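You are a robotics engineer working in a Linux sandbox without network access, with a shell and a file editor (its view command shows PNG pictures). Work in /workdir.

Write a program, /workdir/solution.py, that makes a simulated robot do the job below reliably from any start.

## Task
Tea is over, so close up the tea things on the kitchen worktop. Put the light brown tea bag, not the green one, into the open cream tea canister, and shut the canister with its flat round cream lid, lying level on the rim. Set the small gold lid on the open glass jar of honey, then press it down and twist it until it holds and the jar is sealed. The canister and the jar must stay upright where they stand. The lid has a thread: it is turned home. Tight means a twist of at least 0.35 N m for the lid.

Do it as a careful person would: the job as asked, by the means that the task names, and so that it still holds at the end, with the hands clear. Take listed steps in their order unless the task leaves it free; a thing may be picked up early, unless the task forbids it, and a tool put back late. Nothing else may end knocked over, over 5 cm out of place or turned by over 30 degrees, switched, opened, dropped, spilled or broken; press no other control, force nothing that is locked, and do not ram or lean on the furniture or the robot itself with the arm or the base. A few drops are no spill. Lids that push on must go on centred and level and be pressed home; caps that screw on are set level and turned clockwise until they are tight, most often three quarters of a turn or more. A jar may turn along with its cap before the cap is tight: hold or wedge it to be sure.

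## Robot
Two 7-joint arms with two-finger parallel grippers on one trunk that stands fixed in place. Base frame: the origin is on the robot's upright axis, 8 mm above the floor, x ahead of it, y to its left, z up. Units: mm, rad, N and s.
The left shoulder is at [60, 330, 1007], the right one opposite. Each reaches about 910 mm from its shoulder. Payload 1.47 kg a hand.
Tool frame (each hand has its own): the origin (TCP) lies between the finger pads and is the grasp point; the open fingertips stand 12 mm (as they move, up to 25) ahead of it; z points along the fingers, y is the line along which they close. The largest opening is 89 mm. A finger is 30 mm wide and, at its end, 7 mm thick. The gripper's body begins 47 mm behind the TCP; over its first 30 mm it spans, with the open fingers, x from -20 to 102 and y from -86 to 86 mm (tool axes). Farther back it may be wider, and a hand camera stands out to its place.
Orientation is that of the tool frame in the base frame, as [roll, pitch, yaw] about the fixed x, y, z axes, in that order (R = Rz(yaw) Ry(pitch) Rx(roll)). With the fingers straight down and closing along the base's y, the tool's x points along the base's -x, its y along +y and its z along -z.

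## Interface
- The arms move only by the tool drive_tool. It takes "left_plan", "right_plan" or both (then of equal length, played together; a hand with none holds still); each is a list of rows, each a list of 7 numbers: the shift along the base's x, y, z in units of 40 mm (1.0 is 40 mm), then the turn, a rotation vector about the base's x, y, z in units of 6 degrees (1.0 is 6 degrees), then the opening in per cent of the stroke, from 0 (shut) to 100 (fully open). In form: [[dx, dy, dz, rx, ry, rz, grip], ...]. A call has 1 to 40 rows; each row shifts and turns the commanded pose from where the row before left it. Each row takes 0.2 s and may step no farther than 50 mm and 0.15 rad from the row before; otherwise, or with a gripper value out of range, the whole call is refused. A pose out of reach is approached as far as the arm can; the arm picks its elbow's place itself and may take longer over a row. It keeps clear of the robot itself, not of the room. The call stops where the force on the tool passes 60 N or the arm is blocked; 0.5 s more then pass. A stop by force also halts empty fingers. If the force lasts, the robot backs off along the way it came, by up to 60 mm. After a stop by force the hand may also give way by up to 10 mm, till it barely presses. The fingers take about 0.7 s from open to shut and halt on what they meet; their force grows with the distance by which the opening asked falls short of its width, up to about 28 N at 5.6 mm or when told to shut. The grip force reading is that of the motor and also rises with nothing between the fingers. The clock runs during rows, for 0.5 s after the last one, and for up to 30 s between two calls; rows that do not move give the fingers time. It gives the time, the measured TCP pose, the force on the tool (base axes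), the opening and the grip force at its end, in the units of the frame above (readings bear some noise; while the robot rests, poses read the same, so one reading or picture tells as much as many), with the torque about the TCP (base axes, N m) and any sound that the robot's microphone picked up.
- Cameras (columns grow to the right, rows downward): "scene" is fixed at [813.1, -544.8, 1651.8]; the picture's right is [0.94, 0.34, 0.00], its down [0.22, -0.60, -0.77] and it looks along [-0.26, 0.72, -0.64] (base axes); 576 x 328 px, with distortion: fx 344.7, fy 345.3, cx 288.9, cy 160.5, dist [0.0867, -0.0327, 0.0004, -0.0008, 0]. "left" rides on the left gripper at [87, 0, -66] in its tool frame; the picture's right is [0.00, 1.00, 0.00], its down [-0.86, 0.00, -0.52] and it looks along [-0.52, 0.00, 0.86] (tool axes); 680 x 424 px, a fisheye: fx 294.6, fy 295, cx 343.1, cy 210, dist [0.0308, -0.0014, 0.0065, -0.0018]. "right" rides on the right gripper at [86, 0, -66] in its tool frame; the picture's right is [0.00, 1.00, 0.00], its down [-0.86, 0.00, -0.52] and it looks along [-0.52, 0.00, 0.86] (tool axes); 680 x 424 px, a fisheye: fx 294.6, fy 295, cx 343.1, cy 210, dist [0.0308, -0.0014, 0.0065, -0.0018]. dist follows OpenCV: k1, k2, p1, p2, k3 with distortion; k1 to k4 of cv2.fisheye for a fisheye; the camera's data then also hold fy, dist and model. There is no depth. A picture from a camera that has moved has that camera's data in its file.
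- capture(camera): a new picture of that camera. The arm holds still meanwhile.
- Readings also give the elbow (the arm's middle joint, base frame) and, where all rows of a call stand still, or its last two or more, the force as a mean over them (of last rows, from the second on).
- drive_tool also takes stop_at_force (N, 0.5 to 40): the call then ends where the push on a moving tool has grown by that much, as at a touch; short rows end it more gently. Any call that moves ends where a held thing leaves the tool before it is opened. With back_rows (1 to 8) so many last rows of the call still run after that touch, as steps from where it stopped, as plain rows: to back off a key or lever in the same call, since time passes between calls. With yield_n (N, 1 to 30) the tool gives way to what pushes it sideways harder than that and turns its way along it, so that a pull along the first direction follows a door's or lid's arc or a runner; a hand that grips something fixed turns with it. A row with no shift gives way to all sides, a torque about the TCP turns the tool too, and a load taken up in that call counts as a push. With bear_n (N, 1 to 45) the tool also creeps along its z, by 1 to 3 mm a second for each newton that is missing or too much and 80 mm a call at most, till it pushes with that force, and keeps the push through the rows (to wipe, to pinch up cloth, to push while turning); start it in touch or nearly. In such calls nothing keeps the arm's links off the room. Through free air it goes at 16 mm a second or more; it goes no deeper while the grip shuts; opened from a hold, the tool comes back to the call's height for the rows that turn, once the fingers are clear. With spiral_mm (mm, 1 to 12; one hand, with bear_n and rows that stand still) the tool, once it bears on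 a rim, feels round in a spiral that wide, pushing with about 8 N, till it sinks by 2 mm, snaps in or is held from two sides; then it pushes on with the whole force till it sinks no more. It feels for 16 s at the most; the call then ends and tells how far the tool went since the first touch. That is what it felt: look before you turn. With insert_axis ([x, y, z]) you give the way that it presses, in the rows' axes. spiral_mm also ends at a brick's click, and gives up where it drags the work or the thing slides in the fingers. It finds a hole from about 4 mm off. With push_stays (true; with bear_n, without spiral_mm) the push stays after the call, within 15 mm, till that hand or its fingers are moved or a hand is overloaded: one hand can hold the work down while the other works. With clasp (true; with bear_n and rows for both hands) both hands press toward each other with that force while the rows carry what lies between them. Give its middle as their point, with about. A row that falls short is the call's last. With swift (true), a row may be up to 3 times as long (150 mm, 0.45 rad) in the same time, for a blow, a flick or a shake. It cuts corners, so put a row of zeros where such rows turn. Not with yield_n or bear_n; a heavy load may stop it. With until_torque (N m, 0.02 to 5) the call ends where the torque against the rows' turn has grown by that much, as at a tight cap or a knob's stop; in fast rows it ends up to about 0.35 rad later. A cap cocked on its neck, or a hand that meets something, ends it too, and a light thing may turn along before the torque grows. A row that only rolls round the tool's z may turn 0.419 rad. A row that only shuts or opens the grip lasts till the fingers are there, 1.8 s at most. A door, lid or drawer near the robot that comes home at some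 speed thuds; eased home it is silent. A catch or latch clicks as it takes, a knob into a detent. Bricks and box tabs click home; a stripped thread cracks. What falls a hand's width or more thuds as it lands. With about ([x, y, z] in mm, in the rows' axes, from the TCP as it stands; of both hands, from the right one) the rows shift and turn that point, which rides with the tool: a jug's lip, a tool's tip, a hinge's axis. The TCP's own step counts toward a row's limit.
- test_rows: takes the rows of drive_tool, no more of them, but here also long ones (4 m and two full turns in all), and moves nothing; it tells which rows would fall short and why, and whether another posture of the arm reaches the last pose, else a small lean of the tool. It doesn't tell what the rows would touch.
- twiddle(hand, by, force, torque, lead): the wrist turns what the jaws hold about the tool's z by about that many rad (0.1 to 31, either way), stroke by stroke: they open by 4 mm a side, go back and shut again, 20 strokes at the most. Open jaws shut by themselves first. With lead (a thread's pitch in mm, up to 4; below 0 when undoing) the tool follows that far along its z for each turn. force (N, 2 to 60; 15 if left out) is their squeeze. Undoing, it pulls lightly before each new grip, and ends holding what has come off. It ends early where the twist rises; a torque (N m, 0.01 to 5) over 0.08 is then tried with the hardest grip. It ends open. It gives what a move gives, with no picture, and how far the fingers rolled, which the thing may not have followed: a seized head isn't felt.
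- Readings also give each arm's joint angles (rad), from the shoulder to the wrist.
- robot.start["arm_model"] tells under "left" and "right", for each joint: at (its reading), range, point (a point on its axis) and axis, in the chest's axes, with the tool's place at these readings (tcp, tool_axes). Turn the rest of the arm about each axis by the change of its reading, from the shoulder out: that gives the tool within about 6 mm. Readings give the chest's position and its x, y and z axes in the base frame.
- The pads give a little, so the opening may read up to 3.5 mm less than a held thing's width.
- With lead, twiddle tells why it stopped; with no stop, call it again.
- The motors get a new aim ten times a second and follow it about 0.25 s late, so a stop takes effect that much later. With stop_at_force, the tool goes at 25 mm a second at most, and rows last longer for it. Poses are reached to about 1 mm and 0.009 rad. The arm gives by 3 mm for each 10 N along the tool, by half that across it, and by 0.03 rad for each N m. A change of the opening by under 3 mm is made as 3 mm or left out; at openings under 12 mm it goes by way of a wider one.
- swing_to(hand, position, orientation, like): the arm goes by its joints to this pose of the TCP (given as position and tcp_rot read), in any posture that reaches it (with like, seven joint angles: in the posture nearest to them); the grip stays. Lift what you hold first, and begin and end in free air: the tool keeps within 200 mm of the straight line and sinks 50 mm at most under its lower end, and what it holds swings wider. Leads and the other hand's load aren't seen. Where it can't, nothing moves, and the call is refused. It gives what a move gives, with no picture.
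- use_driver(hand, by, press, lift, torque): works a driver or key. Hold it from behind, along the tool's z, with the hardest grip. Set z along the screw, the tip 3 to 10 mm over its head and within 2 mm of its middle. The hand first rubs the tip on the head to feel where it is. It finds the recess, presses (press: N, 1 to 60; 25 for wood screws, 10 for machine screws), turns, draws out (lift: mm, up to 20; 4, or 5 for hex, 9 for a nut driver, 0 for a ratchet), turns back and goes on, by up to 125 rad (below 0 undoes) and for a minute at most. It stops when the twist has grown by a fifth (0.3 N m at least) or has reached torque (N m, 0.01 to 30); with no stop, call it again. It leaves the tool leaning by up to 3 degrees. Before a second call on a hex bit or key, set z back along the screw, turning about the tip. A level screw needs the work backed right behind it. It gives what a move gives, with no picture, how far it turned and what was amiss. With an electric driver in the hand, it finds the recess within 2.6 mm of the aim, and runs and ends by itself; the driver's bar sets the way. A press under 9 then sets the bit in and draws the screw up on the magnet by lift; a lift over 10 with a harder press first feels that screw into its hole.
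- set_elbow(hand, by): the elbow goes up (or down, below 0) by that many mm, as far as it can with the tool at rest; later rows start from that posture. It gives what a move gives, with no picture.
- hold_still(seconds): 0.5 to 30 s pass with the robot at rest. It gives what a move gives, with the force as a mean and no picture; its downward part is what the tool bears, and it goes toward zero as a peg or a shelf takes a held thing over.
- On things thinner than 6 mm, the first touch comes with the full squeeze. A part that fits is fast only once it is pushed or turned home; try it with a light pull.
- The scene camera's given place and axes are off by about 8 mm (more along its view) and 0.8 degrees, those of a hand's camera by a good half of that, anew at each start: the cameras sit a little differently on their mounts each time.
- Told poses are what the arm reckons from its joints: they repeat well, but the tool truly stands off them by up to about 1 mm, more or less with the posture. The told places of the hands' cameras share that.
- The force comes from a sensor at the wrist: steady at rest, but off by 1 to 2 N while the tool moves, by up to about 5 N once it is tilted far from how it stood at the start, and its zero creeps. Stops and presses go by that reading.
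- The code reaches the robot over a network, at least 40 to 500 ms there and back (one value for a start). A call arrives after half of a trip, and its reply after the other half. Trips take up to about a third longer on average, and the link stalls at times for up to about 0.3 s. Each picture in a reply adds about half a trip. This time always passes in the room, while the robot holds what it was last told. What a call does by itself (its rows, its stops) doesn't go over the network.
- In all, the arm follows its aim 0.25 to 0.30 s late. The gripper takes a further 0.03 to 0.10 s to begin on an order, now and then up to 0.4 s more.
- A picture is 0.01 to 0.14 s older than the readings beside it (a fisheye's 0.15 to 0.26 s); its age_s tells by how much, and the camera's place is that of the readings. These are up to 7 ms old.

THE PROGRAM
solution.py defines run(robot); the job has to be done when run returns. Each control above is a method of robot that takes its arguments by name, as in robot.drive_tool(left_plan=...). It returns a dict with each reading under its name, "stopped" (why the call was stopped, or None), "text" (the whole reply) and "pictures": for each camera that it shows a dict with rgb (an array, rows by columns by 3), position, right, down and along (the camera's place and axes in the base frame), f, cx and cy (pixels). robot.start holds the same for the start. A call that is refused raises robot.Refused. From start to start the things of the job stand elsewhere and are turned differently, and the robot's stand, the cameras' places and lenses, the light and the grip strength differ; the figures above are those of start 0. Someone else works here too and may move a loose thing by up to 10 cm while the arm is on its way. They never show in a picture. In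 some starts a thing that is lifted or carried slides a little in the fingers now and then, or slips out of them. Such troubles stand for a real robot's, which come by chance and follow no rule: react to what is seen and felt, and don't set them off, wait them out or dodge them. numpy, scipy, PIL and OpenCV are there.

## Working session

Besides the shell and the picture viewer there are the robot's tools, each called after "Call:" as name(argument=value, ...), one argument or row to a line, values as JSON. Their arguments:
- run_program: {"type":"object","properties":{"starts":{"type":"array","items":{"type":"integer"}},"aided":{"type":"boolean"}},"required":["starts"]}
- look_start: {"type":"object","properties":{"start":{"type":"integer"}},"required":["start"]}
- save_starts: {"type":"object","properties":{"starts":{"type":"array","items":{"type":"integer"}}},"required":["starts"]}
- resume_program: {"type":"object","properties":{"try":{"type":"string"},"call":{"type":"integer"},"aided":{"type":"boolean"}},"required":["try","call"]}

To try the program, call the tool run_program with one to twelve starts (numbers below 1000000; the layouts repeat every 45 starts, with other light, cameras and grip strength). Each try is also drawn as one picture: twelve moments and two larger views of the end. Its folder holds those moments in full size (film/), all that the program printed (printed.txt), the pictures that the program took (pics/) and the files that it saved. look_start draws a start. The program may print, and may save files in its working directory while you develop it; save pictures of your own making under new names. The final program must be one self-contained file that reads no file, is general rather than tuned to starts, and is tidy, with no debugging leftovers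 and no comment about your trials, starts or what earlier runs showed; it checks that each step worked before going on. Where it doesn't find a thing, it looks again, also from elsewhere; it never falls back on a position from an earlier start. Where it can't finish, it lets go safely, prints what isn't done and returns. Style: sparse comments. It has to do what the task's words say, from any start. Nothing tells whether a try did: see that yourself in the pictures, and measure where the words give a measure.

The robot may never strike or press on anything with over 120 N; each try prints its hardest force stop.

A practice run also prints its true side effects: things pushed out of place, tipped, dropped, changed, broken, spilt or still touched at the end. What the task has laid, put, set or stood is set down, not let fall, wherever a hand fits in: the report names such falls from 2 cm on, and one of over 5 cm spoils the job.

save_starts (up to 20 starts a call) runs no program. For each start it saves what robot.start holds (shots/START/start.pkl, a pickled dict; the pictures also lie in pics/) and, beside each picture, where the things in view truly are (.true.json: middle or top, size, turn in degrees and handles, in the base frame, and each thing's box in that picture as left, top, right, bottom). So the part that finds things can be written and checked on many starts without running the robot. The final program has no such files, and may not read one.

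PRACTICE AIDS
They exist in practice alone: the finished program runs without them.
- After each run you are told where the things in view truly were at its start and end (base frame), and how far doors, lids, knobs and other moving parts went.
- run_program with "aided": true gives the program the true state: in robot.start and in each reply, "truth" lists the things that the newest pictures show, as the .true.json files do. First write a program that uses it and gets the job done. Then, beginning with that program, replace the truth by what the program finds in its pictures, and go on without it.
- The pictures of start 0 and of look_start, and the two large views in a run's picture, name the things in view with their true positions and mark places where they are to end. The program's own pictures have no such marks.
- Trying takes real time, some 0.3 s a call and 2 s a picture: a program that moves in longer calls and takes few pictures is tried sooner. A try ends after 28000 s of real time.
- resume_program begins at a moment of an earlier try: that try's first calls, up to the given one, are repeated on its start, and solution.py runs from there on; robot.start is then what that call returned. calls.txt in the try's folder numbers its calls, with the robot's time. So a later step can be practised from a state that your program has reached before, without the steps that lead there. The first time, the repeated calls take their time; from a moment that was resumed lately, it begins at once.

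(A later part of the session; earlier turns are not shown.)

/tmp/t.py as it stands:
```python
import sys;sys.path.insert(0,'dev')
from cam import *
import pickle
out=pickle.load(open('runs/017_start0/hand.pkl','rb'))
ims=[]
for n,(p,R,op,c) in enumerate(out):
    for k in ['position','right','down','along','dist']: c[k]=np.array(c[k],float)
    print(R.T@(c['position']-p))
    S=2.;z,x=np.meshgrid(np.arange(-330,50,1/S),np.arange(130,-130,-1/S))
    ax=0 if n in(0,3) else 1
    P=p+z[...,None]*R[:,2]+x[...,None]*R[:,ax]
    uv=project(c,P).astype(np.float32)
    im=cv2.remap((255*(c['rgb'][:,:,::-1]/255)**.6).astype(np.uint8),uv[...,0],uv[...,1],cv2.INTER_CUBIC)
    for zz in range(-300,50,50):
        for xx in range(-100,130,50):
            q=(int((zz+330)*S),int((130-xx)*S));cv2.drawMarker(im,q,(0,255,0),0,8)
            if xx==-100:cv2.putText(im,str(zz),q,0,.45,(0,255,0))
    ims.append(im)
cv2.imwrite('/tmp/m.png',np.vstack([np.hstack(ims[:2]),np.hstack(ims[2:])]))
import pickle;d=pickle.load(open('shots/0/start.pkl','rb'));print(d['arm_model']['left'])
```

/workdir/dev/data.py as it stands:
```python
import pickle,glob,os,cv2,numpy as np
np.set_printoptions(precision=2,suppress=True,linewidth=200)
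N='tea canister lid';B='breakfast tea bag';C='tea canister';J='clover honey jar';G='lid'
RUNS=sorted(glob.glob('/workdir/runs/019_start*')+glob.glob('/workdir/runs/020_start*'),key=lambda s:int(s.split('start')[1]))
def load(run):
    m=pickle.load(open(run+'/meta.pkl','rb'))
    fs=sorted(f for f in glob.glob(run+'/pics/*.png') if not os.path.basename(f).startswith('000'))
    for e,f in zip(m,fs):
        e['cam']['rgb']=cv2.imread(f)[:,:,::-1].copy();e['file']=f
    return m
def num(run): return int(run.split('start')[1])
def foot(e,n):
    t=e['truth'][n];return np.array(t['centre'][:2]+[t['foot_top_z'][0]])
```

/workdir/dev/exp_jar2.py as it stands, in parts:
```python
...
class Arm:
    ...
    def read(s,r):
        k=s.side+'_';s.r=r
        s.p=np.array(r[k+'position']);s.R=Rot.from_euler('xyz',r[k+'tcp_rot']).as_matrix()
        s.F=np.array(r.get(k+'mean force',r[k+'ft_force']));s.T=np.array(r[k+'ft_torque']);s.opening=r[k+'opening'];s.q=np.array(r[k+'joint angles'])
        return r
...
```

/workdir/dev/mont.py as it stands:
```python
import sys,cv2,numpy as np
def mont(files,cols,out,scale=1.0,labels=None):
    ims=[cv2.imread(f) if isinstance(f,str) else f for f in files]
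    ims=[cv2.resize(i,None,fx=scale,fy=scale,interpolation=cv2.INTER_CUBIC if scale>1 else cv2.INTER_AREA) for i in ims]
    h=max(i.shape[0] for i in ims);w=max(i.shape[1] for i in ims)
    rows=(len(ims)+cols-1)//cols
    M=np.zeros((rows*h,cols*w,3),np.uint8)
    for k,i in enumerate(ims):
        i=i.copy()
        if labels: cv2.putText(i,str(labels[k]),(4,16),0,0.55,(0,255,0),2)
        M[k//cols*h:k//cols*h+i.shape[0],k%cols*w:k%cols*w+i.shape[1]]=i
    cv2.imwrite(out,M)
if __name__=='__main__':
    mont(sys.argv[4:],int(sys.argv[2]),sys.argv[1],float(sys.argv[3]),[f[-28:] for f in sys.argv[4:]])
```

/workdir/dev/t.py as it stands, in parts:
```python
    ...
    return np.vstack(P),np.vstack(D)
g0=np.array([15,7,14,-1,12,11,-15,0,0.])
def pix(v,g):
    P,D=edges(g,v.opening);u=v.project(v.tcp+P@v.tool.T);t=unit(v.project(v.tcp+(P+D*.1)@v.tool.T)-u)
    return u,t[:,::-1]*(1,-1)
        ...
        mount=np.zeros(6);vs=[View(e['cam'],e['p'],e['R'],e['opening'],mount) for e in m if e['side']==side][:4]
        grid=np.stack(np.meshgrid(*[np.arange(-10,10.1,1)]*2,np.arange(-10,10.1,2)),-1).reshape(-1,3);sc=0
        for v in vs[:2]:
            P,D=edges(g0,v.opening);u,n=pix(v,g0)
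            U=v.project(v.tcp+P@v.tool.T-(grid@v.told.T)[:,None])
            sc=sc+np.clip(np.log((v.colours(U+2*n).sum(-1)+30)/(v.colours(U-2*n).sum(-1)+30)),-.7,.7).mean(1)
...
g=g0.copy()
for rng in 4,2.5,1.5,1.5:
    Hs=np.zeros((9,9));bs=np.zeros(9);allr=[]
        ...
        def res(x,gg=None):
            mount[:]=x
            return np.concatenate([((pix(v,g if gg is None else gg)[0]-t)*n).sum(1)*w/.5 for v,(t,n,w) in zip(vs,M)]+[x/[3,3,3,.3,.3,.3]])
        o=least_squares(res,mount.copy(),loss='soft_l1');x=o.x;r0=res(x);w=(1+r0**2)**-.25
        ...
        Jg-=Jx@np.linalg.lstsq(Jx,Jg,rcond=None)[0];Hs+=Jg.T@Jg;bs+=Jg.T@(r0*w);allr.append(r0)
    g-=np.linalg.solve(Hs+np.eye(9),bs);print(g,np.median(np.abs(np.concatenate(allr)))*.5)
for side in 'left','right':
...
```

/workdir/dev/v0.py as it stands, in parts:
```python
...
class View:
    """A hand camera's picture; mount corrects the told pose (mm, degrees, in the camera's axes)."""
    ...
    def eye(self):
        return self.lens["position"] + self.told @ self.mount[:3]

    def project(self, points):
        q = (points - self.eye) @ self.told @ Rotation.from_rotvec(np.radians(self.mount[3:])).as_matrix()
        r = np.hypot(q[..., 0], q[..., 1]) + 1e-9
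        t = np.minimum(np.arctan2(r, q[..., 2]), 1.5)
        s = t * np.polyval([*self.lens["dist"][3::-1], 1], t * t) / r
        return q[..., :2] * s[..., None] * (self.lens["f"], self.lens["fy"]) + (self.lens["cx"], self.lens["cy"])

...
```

View /workdir/pics/m1.png

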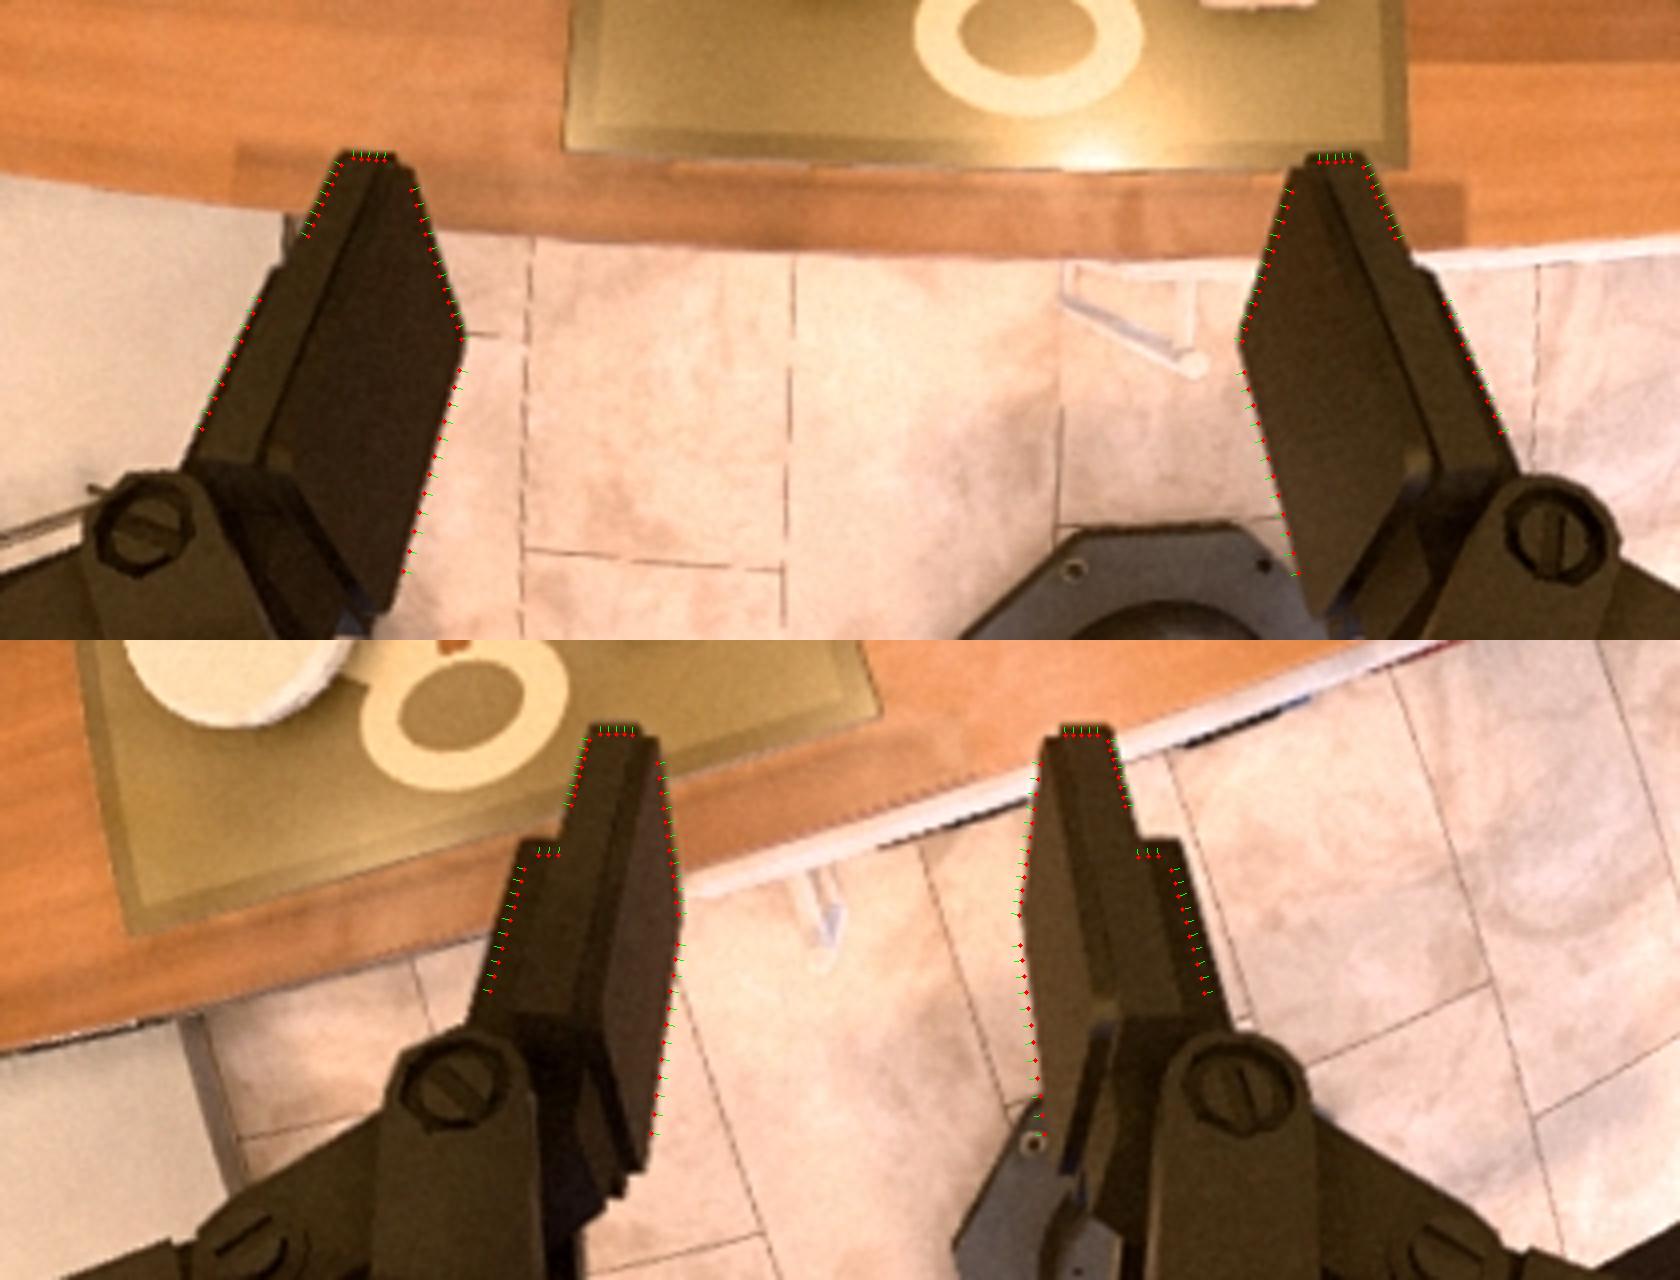

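```bash
cd /workdir/dev; python3 - <<'EOF'
s=open('t.py').read()
s=s.replace("np.arange(-10,10.1,2))","np.arange(-18,18.1,2))").replace("for rng in 4,2.5,1.5,1.5:","for rng in 4,3,3,2.5,2.5,2,2,2,2:").replace("g-=np.linalg.solve(Hs+np.eye(9),bs)","g-=np.linalg.solve(Hs+np.eye(9)*20,bs)").replace("[3,3,3,.3,.3,.3]","[3,3,6,.3,.3,.3]").replace("[15,7,14,-1,12,11,-15,0,0.]","[16,7,14,-.5,11,12.5,-12,0,0.]").replace("pix(v,g0)\n    for a,b","pix(v,g)\n    for a,b")
open('t.py','w').write(s)
EOF
time python3 t.py; cp t.py t_finger.py
```

```text
[16.94  6.94 13.42  0.7   9.67 13.47 -9.86  0.03 -0.02] 0.4983473886860861
[17.05  6.87 13.4   1.08  9.31 13.65 -9.31  0.03 -0.04] 0.320077598369372
[17.04  6.84 13.46  1.18  9.11 13.72 -9.1   0.02 -0.07] 0.2914358945725307
[16.98  6.83 13.54  1.21  8.99 13.74 -9.04  0.02 -0.07] 0.2923548592917038
[16.9   6.83 13.62  1.22  8.9  13.74 -9.02  0.02 -0.07] 0.2896307026514599
[16.83  6.83 13.7   1.22  8.82 13.74 -9.02  0.02 -0.07] 0.2920925945432654
[16.75  6.83 13.77  1.22  8.75 13.74 -9.02  0.02 -0.08] 0.2936279687160971
[16.68  6.83 13.85  1.22  8.67 13.74 -9.01  0.02 -0.08] 0.29417160772450657
[16.61  6.83 13.92  1.22  8.6  13.74 -9.02  0.02 -0.08] 0.2950286433803208
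[ 0.83 -1.86  2.66  0.09 -0.08  0.1 ] [2.23 2.66 5.87 0.48 0.37 0.42] [ 4.71  6.76 11.94  1.33  0.88  1.16]
[ 1.05 -2.1  -1.51  0.22 -0.04  0.06] [2.57 2.96 6.06 0.39 0.48 0.29] [ 6.19  8.77 17.36  0.99  0.95  0.65]
real	0m36.027s
user	0m36.033s
sys	0m0.616s
```

```bash
cd /workdir/dev; cat > t.py <<'EOF'
import pickle,numpy as np
from scipy.spatial.transform import Rotation as Rot
np.set_printoptions(precision=3,suppress=True,linewidth=200)
for side in 'left','right':
    X=[]
    for k in range(60):
        s=pickle.load(open(f'../shots/{k}/start.pkl','rb'));c=s['pictures'][side]
        R=Rot.from_euler('xyz',s[side+'_tcp_rot']).as_matrix()
        X.append([*R.T@(np.array(c['position'])-s[side+'_position']),*np.degrees(Rot.from_matrix(R.T@np.array([c['right'],c['down'],c['along']]).T).as_euler('xyz')),c['f'],c['cx'],c['cy']])
    print(np.mean(X,0),np.std(X,0))
EOF
python3 t.py
```

```text
[ 85.942   0.161 -67.167 -31.159   0.003  90.001 294.6   343.1   210.   ] [0.278 0.151 0.2   0.056 0.067 0.055 0.    0.    0.   ]
[ 85.414   0.013 -65.804 -31.156  -0.006  89.994 294.6   343.1   210.   ] [0.334 0.166 0.551 0.063 0.063 0.069 0.    0.    0.   ]
```

```bash
cd /workdir/dev; python3 - <<'EOF'
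s=open('t_finger.py').read()
s=s.replace("        grid=np.stack","""        pm=np.mean([v.told.T@(v.tcp-v.lens['position']) for v in vs],0);Rm=np.mean([v.told.T@v.tool for v in vs],0)
        SP.append([v.tool.T@v.told@(v.told.T@(v.tcp-v.lens['position'])-pm) for v in vs[:2]])
        for v in vs: v.tcp=v.lens['position']+v.told@pm;v.tool=v.told@Rm
        grid=np.stack""").replace("cams=[]","cams=[];SP=[]").replace("[16,7,14,-.5,11,12.5,-12,0,0.]","[16,6.83,14.5,1.2,8,13.74,-9,0,0.]").replace("for rng in 4,3,3,2.5,2.5,2,2,2,2:","print(np.std(SP,0),np.mean(SP,0))\nfor rng in 4,3,2.5,2,2,2:")
open('t_finger.py','w').write(s)
EOF
time python3 t_finger.py
```

```text
[[0.15 0.14 0.14]
 [0.16 0.18 0.13]] [[-0.06 -0.02 -0.02]
 [ 0.05  0.07  0.02]]
[15.95  6.86 14.58  1.19  7.93 13.79 -9.01  0.04  0.01] 0.12287759415327998
[15.89  6.86 14.64  1.19  7.87 13.79 -9.01  0.04 -0.  ] 0.1095337482274948
[15.83  6.86 14.69  1.18  7.82 13.79 -9.01  0.04 -0.01] 0.10893306939197014
[15.77  6.85 14.75  1.18  7.76 13.78 -9.01  0.04 -0.02] 0.1067801528169708
[15.72  6.85 14.8   1.17  7.71 13.78 -9.01  0.04 -0.02] 0.10718507534286055
[15.66  6.85 14.85  1.17  7.66 13.78 -9.02  0.03 -0.02] 0.1079731237430102
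[ 0.23 -1.29  3.17 -0.05  0.17 -0.01] [2.31 2.36 5.95 0.33 0.31 0.38] [ 4.65  5.47 12.57  0.63  1.03  1.1 ]
[ 0.75 -1.52 -1.    0.11  0.08  0.01] [2.26 3.   6.04 0.27 0.26 0.27] [ 5.41  8.18 17.78  0.65  0.79  0.44]
real	0m24.857s
user	0m24.834s
sys	0m0.624s
```

View /workdir/pics/m1.png

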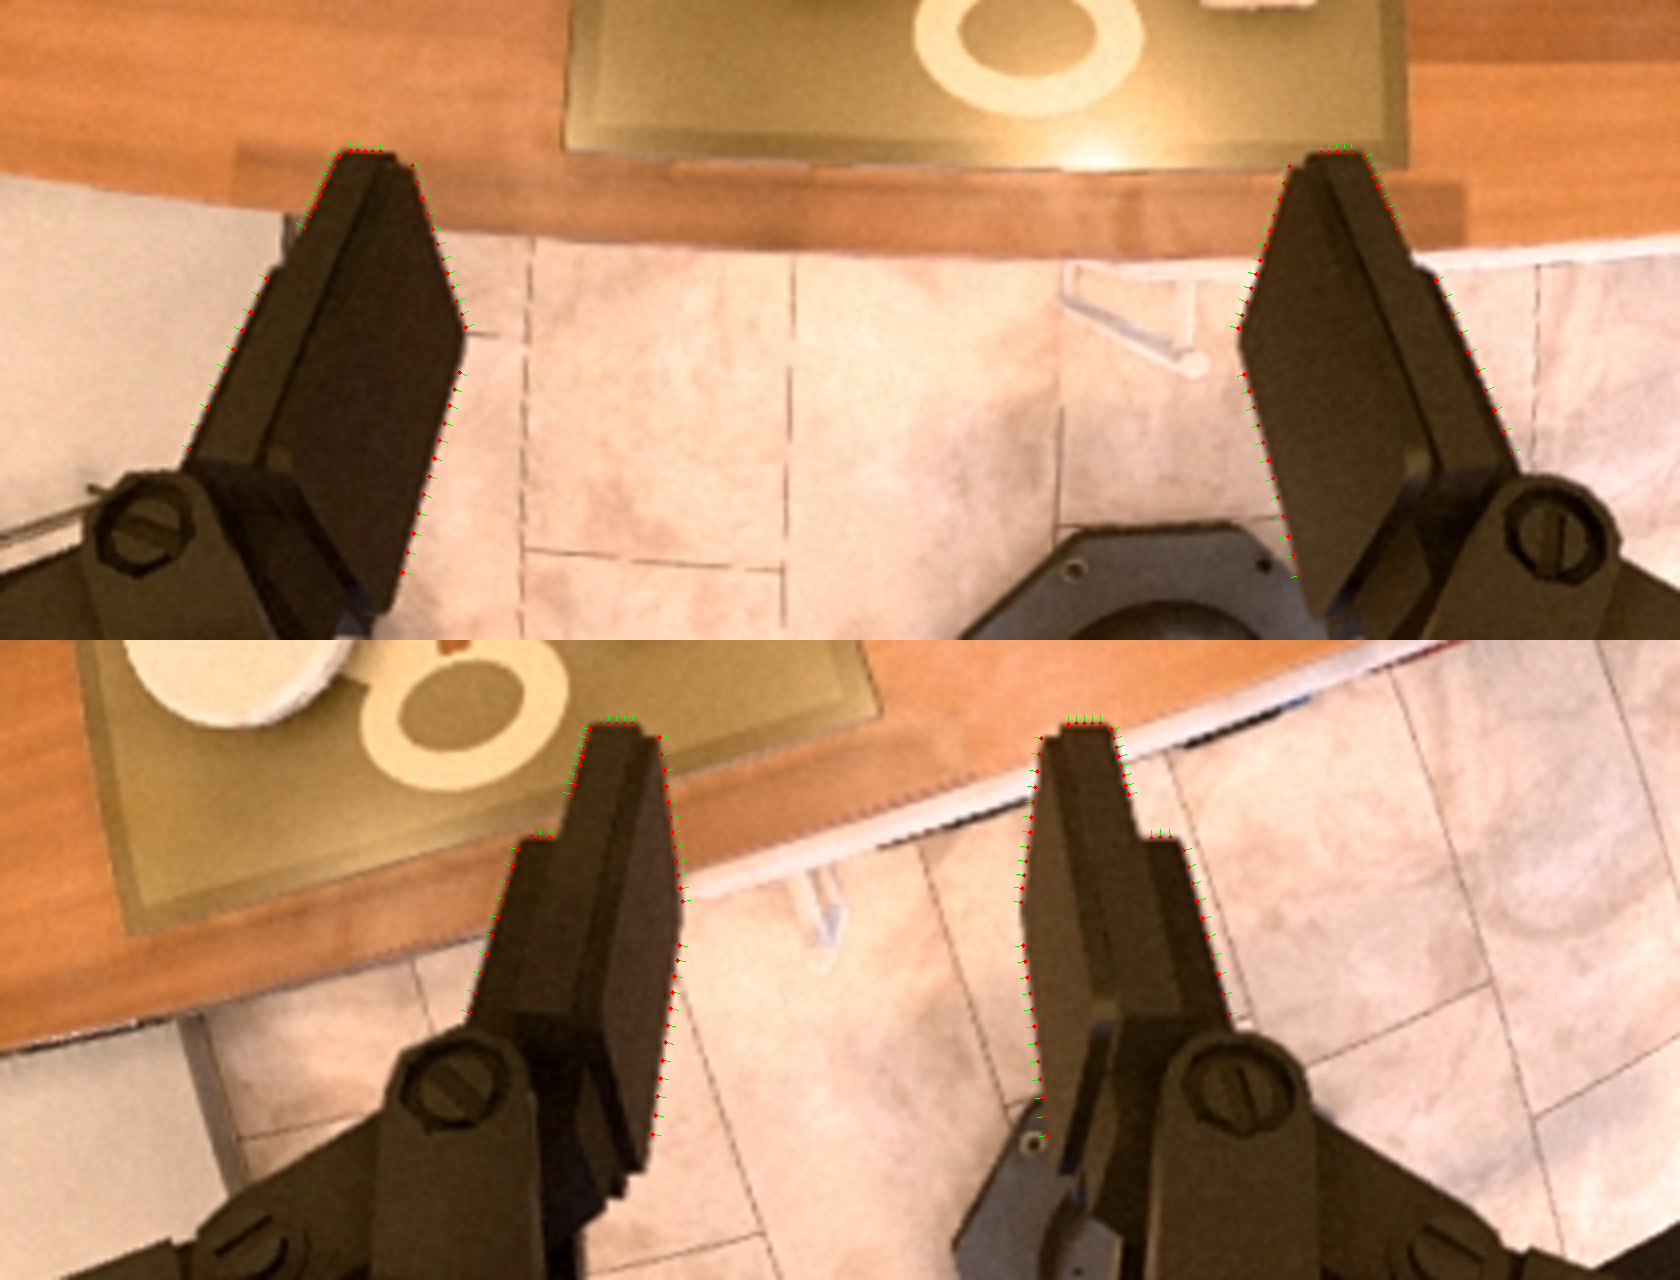

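```bash
cd /workdir/dev; cat > crops.py <<'EOF'
import sys,pickle
from data import *
from v0 import *
from mont import mont
M=pickle.load(open('mounts.pkl','rb'))
def crop(v,P,mm,size,curves=()):
    u=v.project(np.array(P,float));half=mm*295/np.linalg.norm(P-v.eye);S=size/2/half
    A=np.array([[S,0,size/2-u[0]*S],[0,S,size/2-u[1]*S]])
    im=cv2.warpAffine(v.lens['rgb'][:,:,::-1],A,(size,size),flags=cv2.INTER_CUBIC)
    for cu in curves:
        for x,y in v.project(cu)@A[:,:2].T+A[:,2]: cv2.circle(im,(int(round(x)),int(round(y))),1,(255,128,0),-1)
    return im
if __name__=='__main__':
  n=eval(sys.argv[1]);mm=float(sys.argv[2]);ims=[];lab=[]
  for r in RUNS[::int(sys.argv[3])]:
    m=load(r);c=np.array(m[-1]['truth'][n]['centre'])
    vs=[(e['tag'],View(e['cam'],e['p'],e['R'],e['opening'],M[num(r),e['side']])) for e in m]
    ov=sorted([v for t,v in vs if len(t)==1],key=lambda v:np.linalg.norm(v.eye-c))[:2]
    for v in ov+[v for t,v in vs if t==n]: ims.append(crop(v,c,mm,180));lab.append(num(r))
  mont(ims,9,'/workdir/pics/'+sys.argv[4],1,lab)
EOF
python3 crops.py J 80 1 m1.png; python3 crops.py G 60 1 m2.png
```

```text
(no output)
```

View /workdir/pics/m1.png

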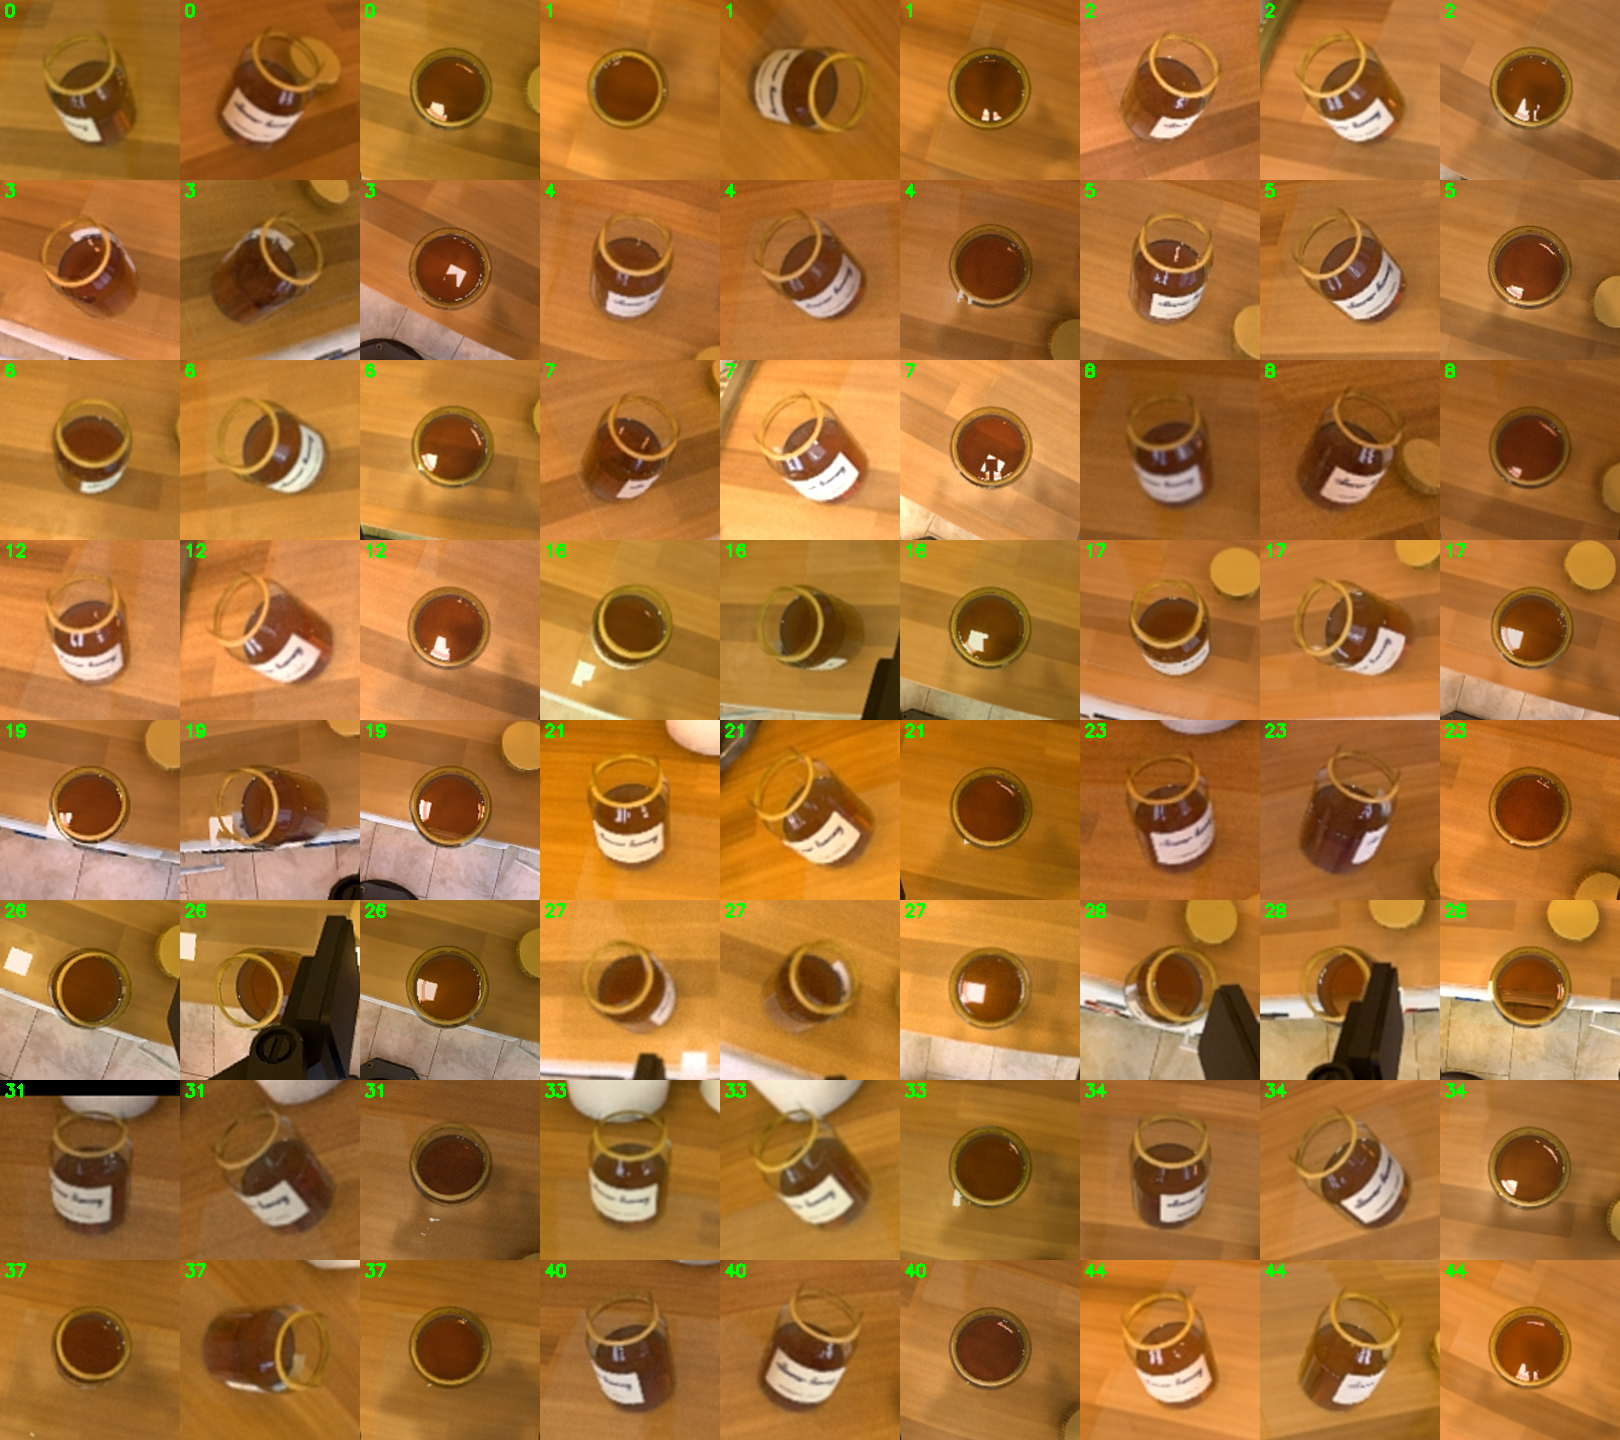

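View /workdir/pics/m2.png

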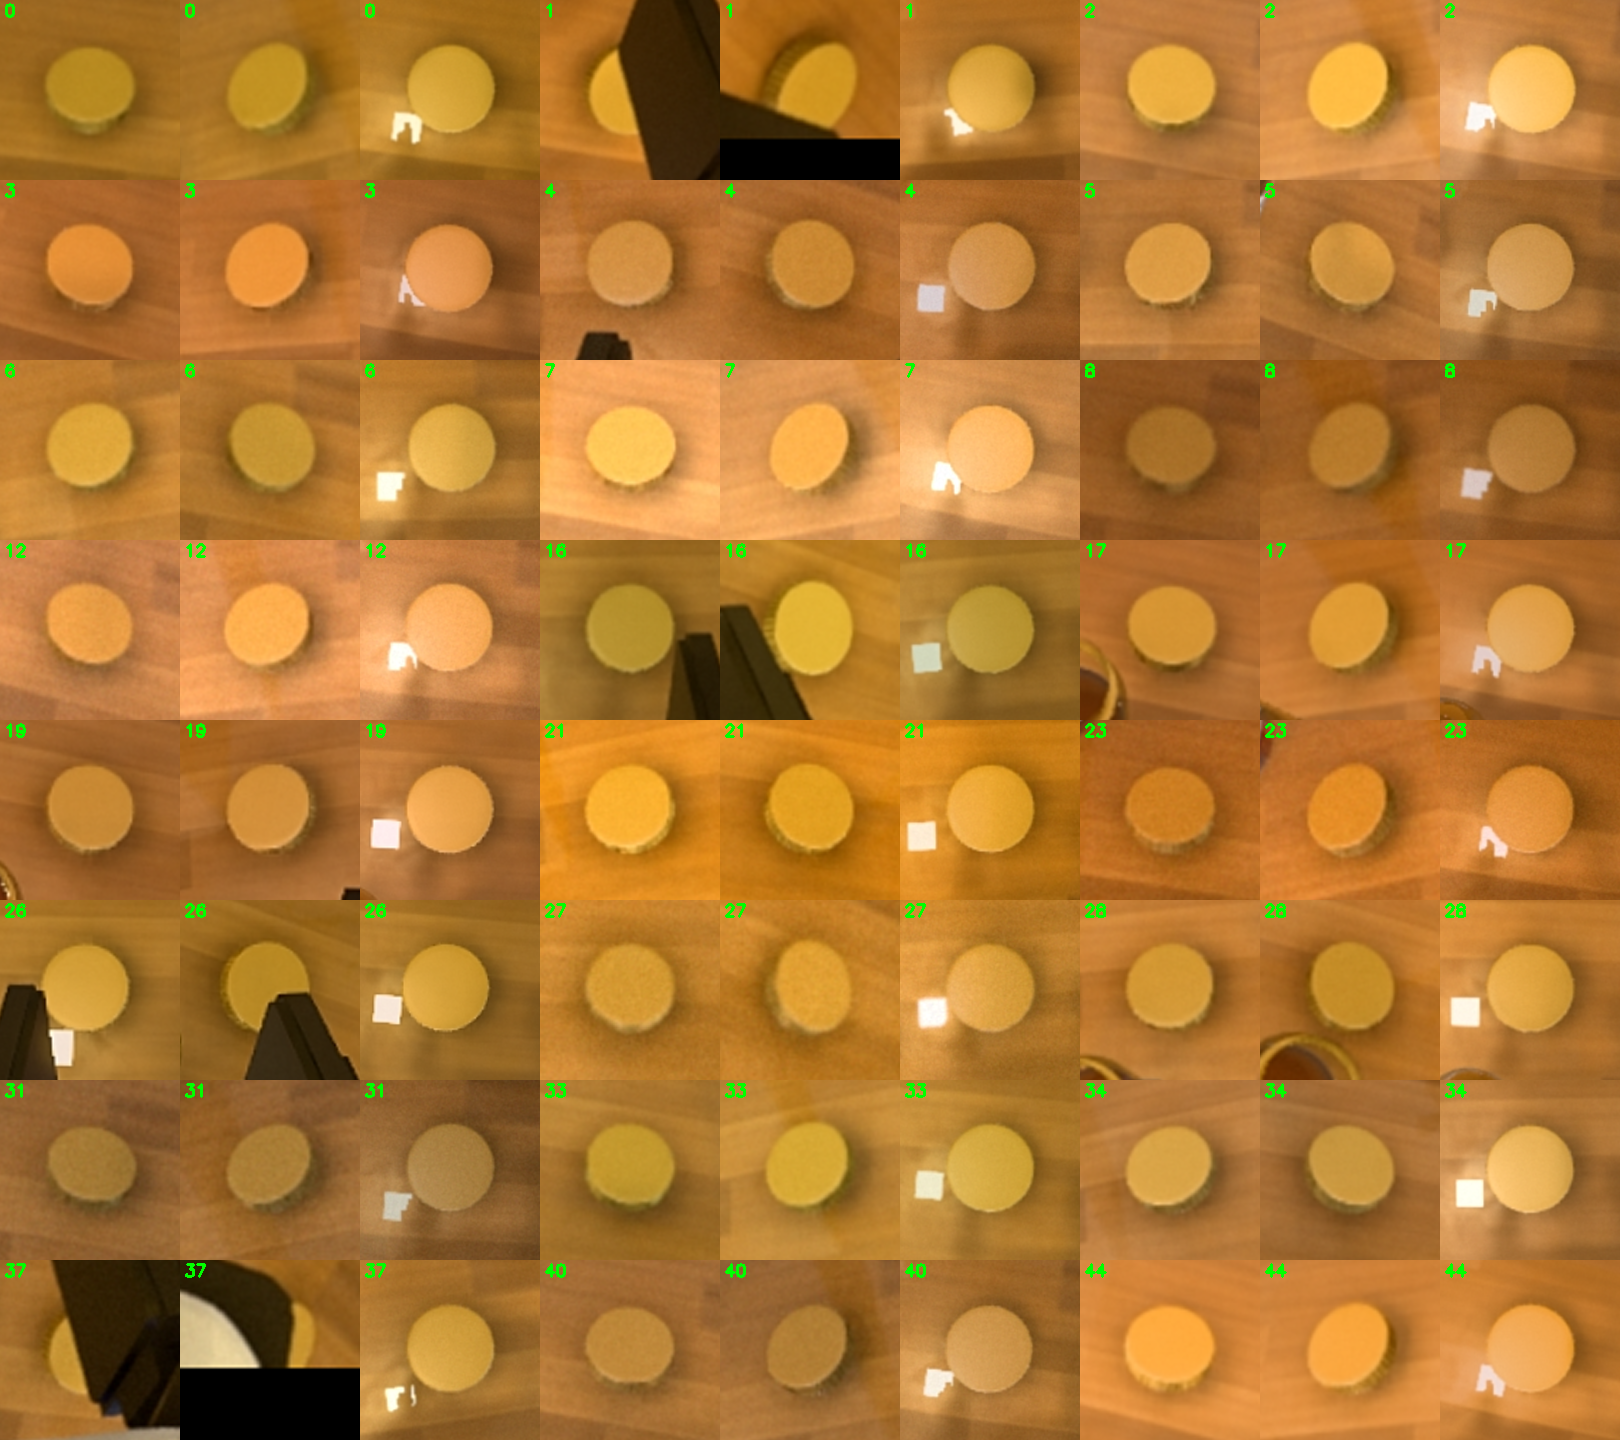

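```bash
cd /workdir/dev; python3 crops.py C 110 2 m1.png; python3 crops.py N 85 2 m2.png; python3 crops.py B 55 1 m3.png; python3 -c "
import cv2,numpy as np
cv2.imwrite('../pics/m1.png',np.vstack([cv2.imread('../pics/m1.png'),cv2.imread('../pics/m2.png')]))"
```

```text
(no output)
```

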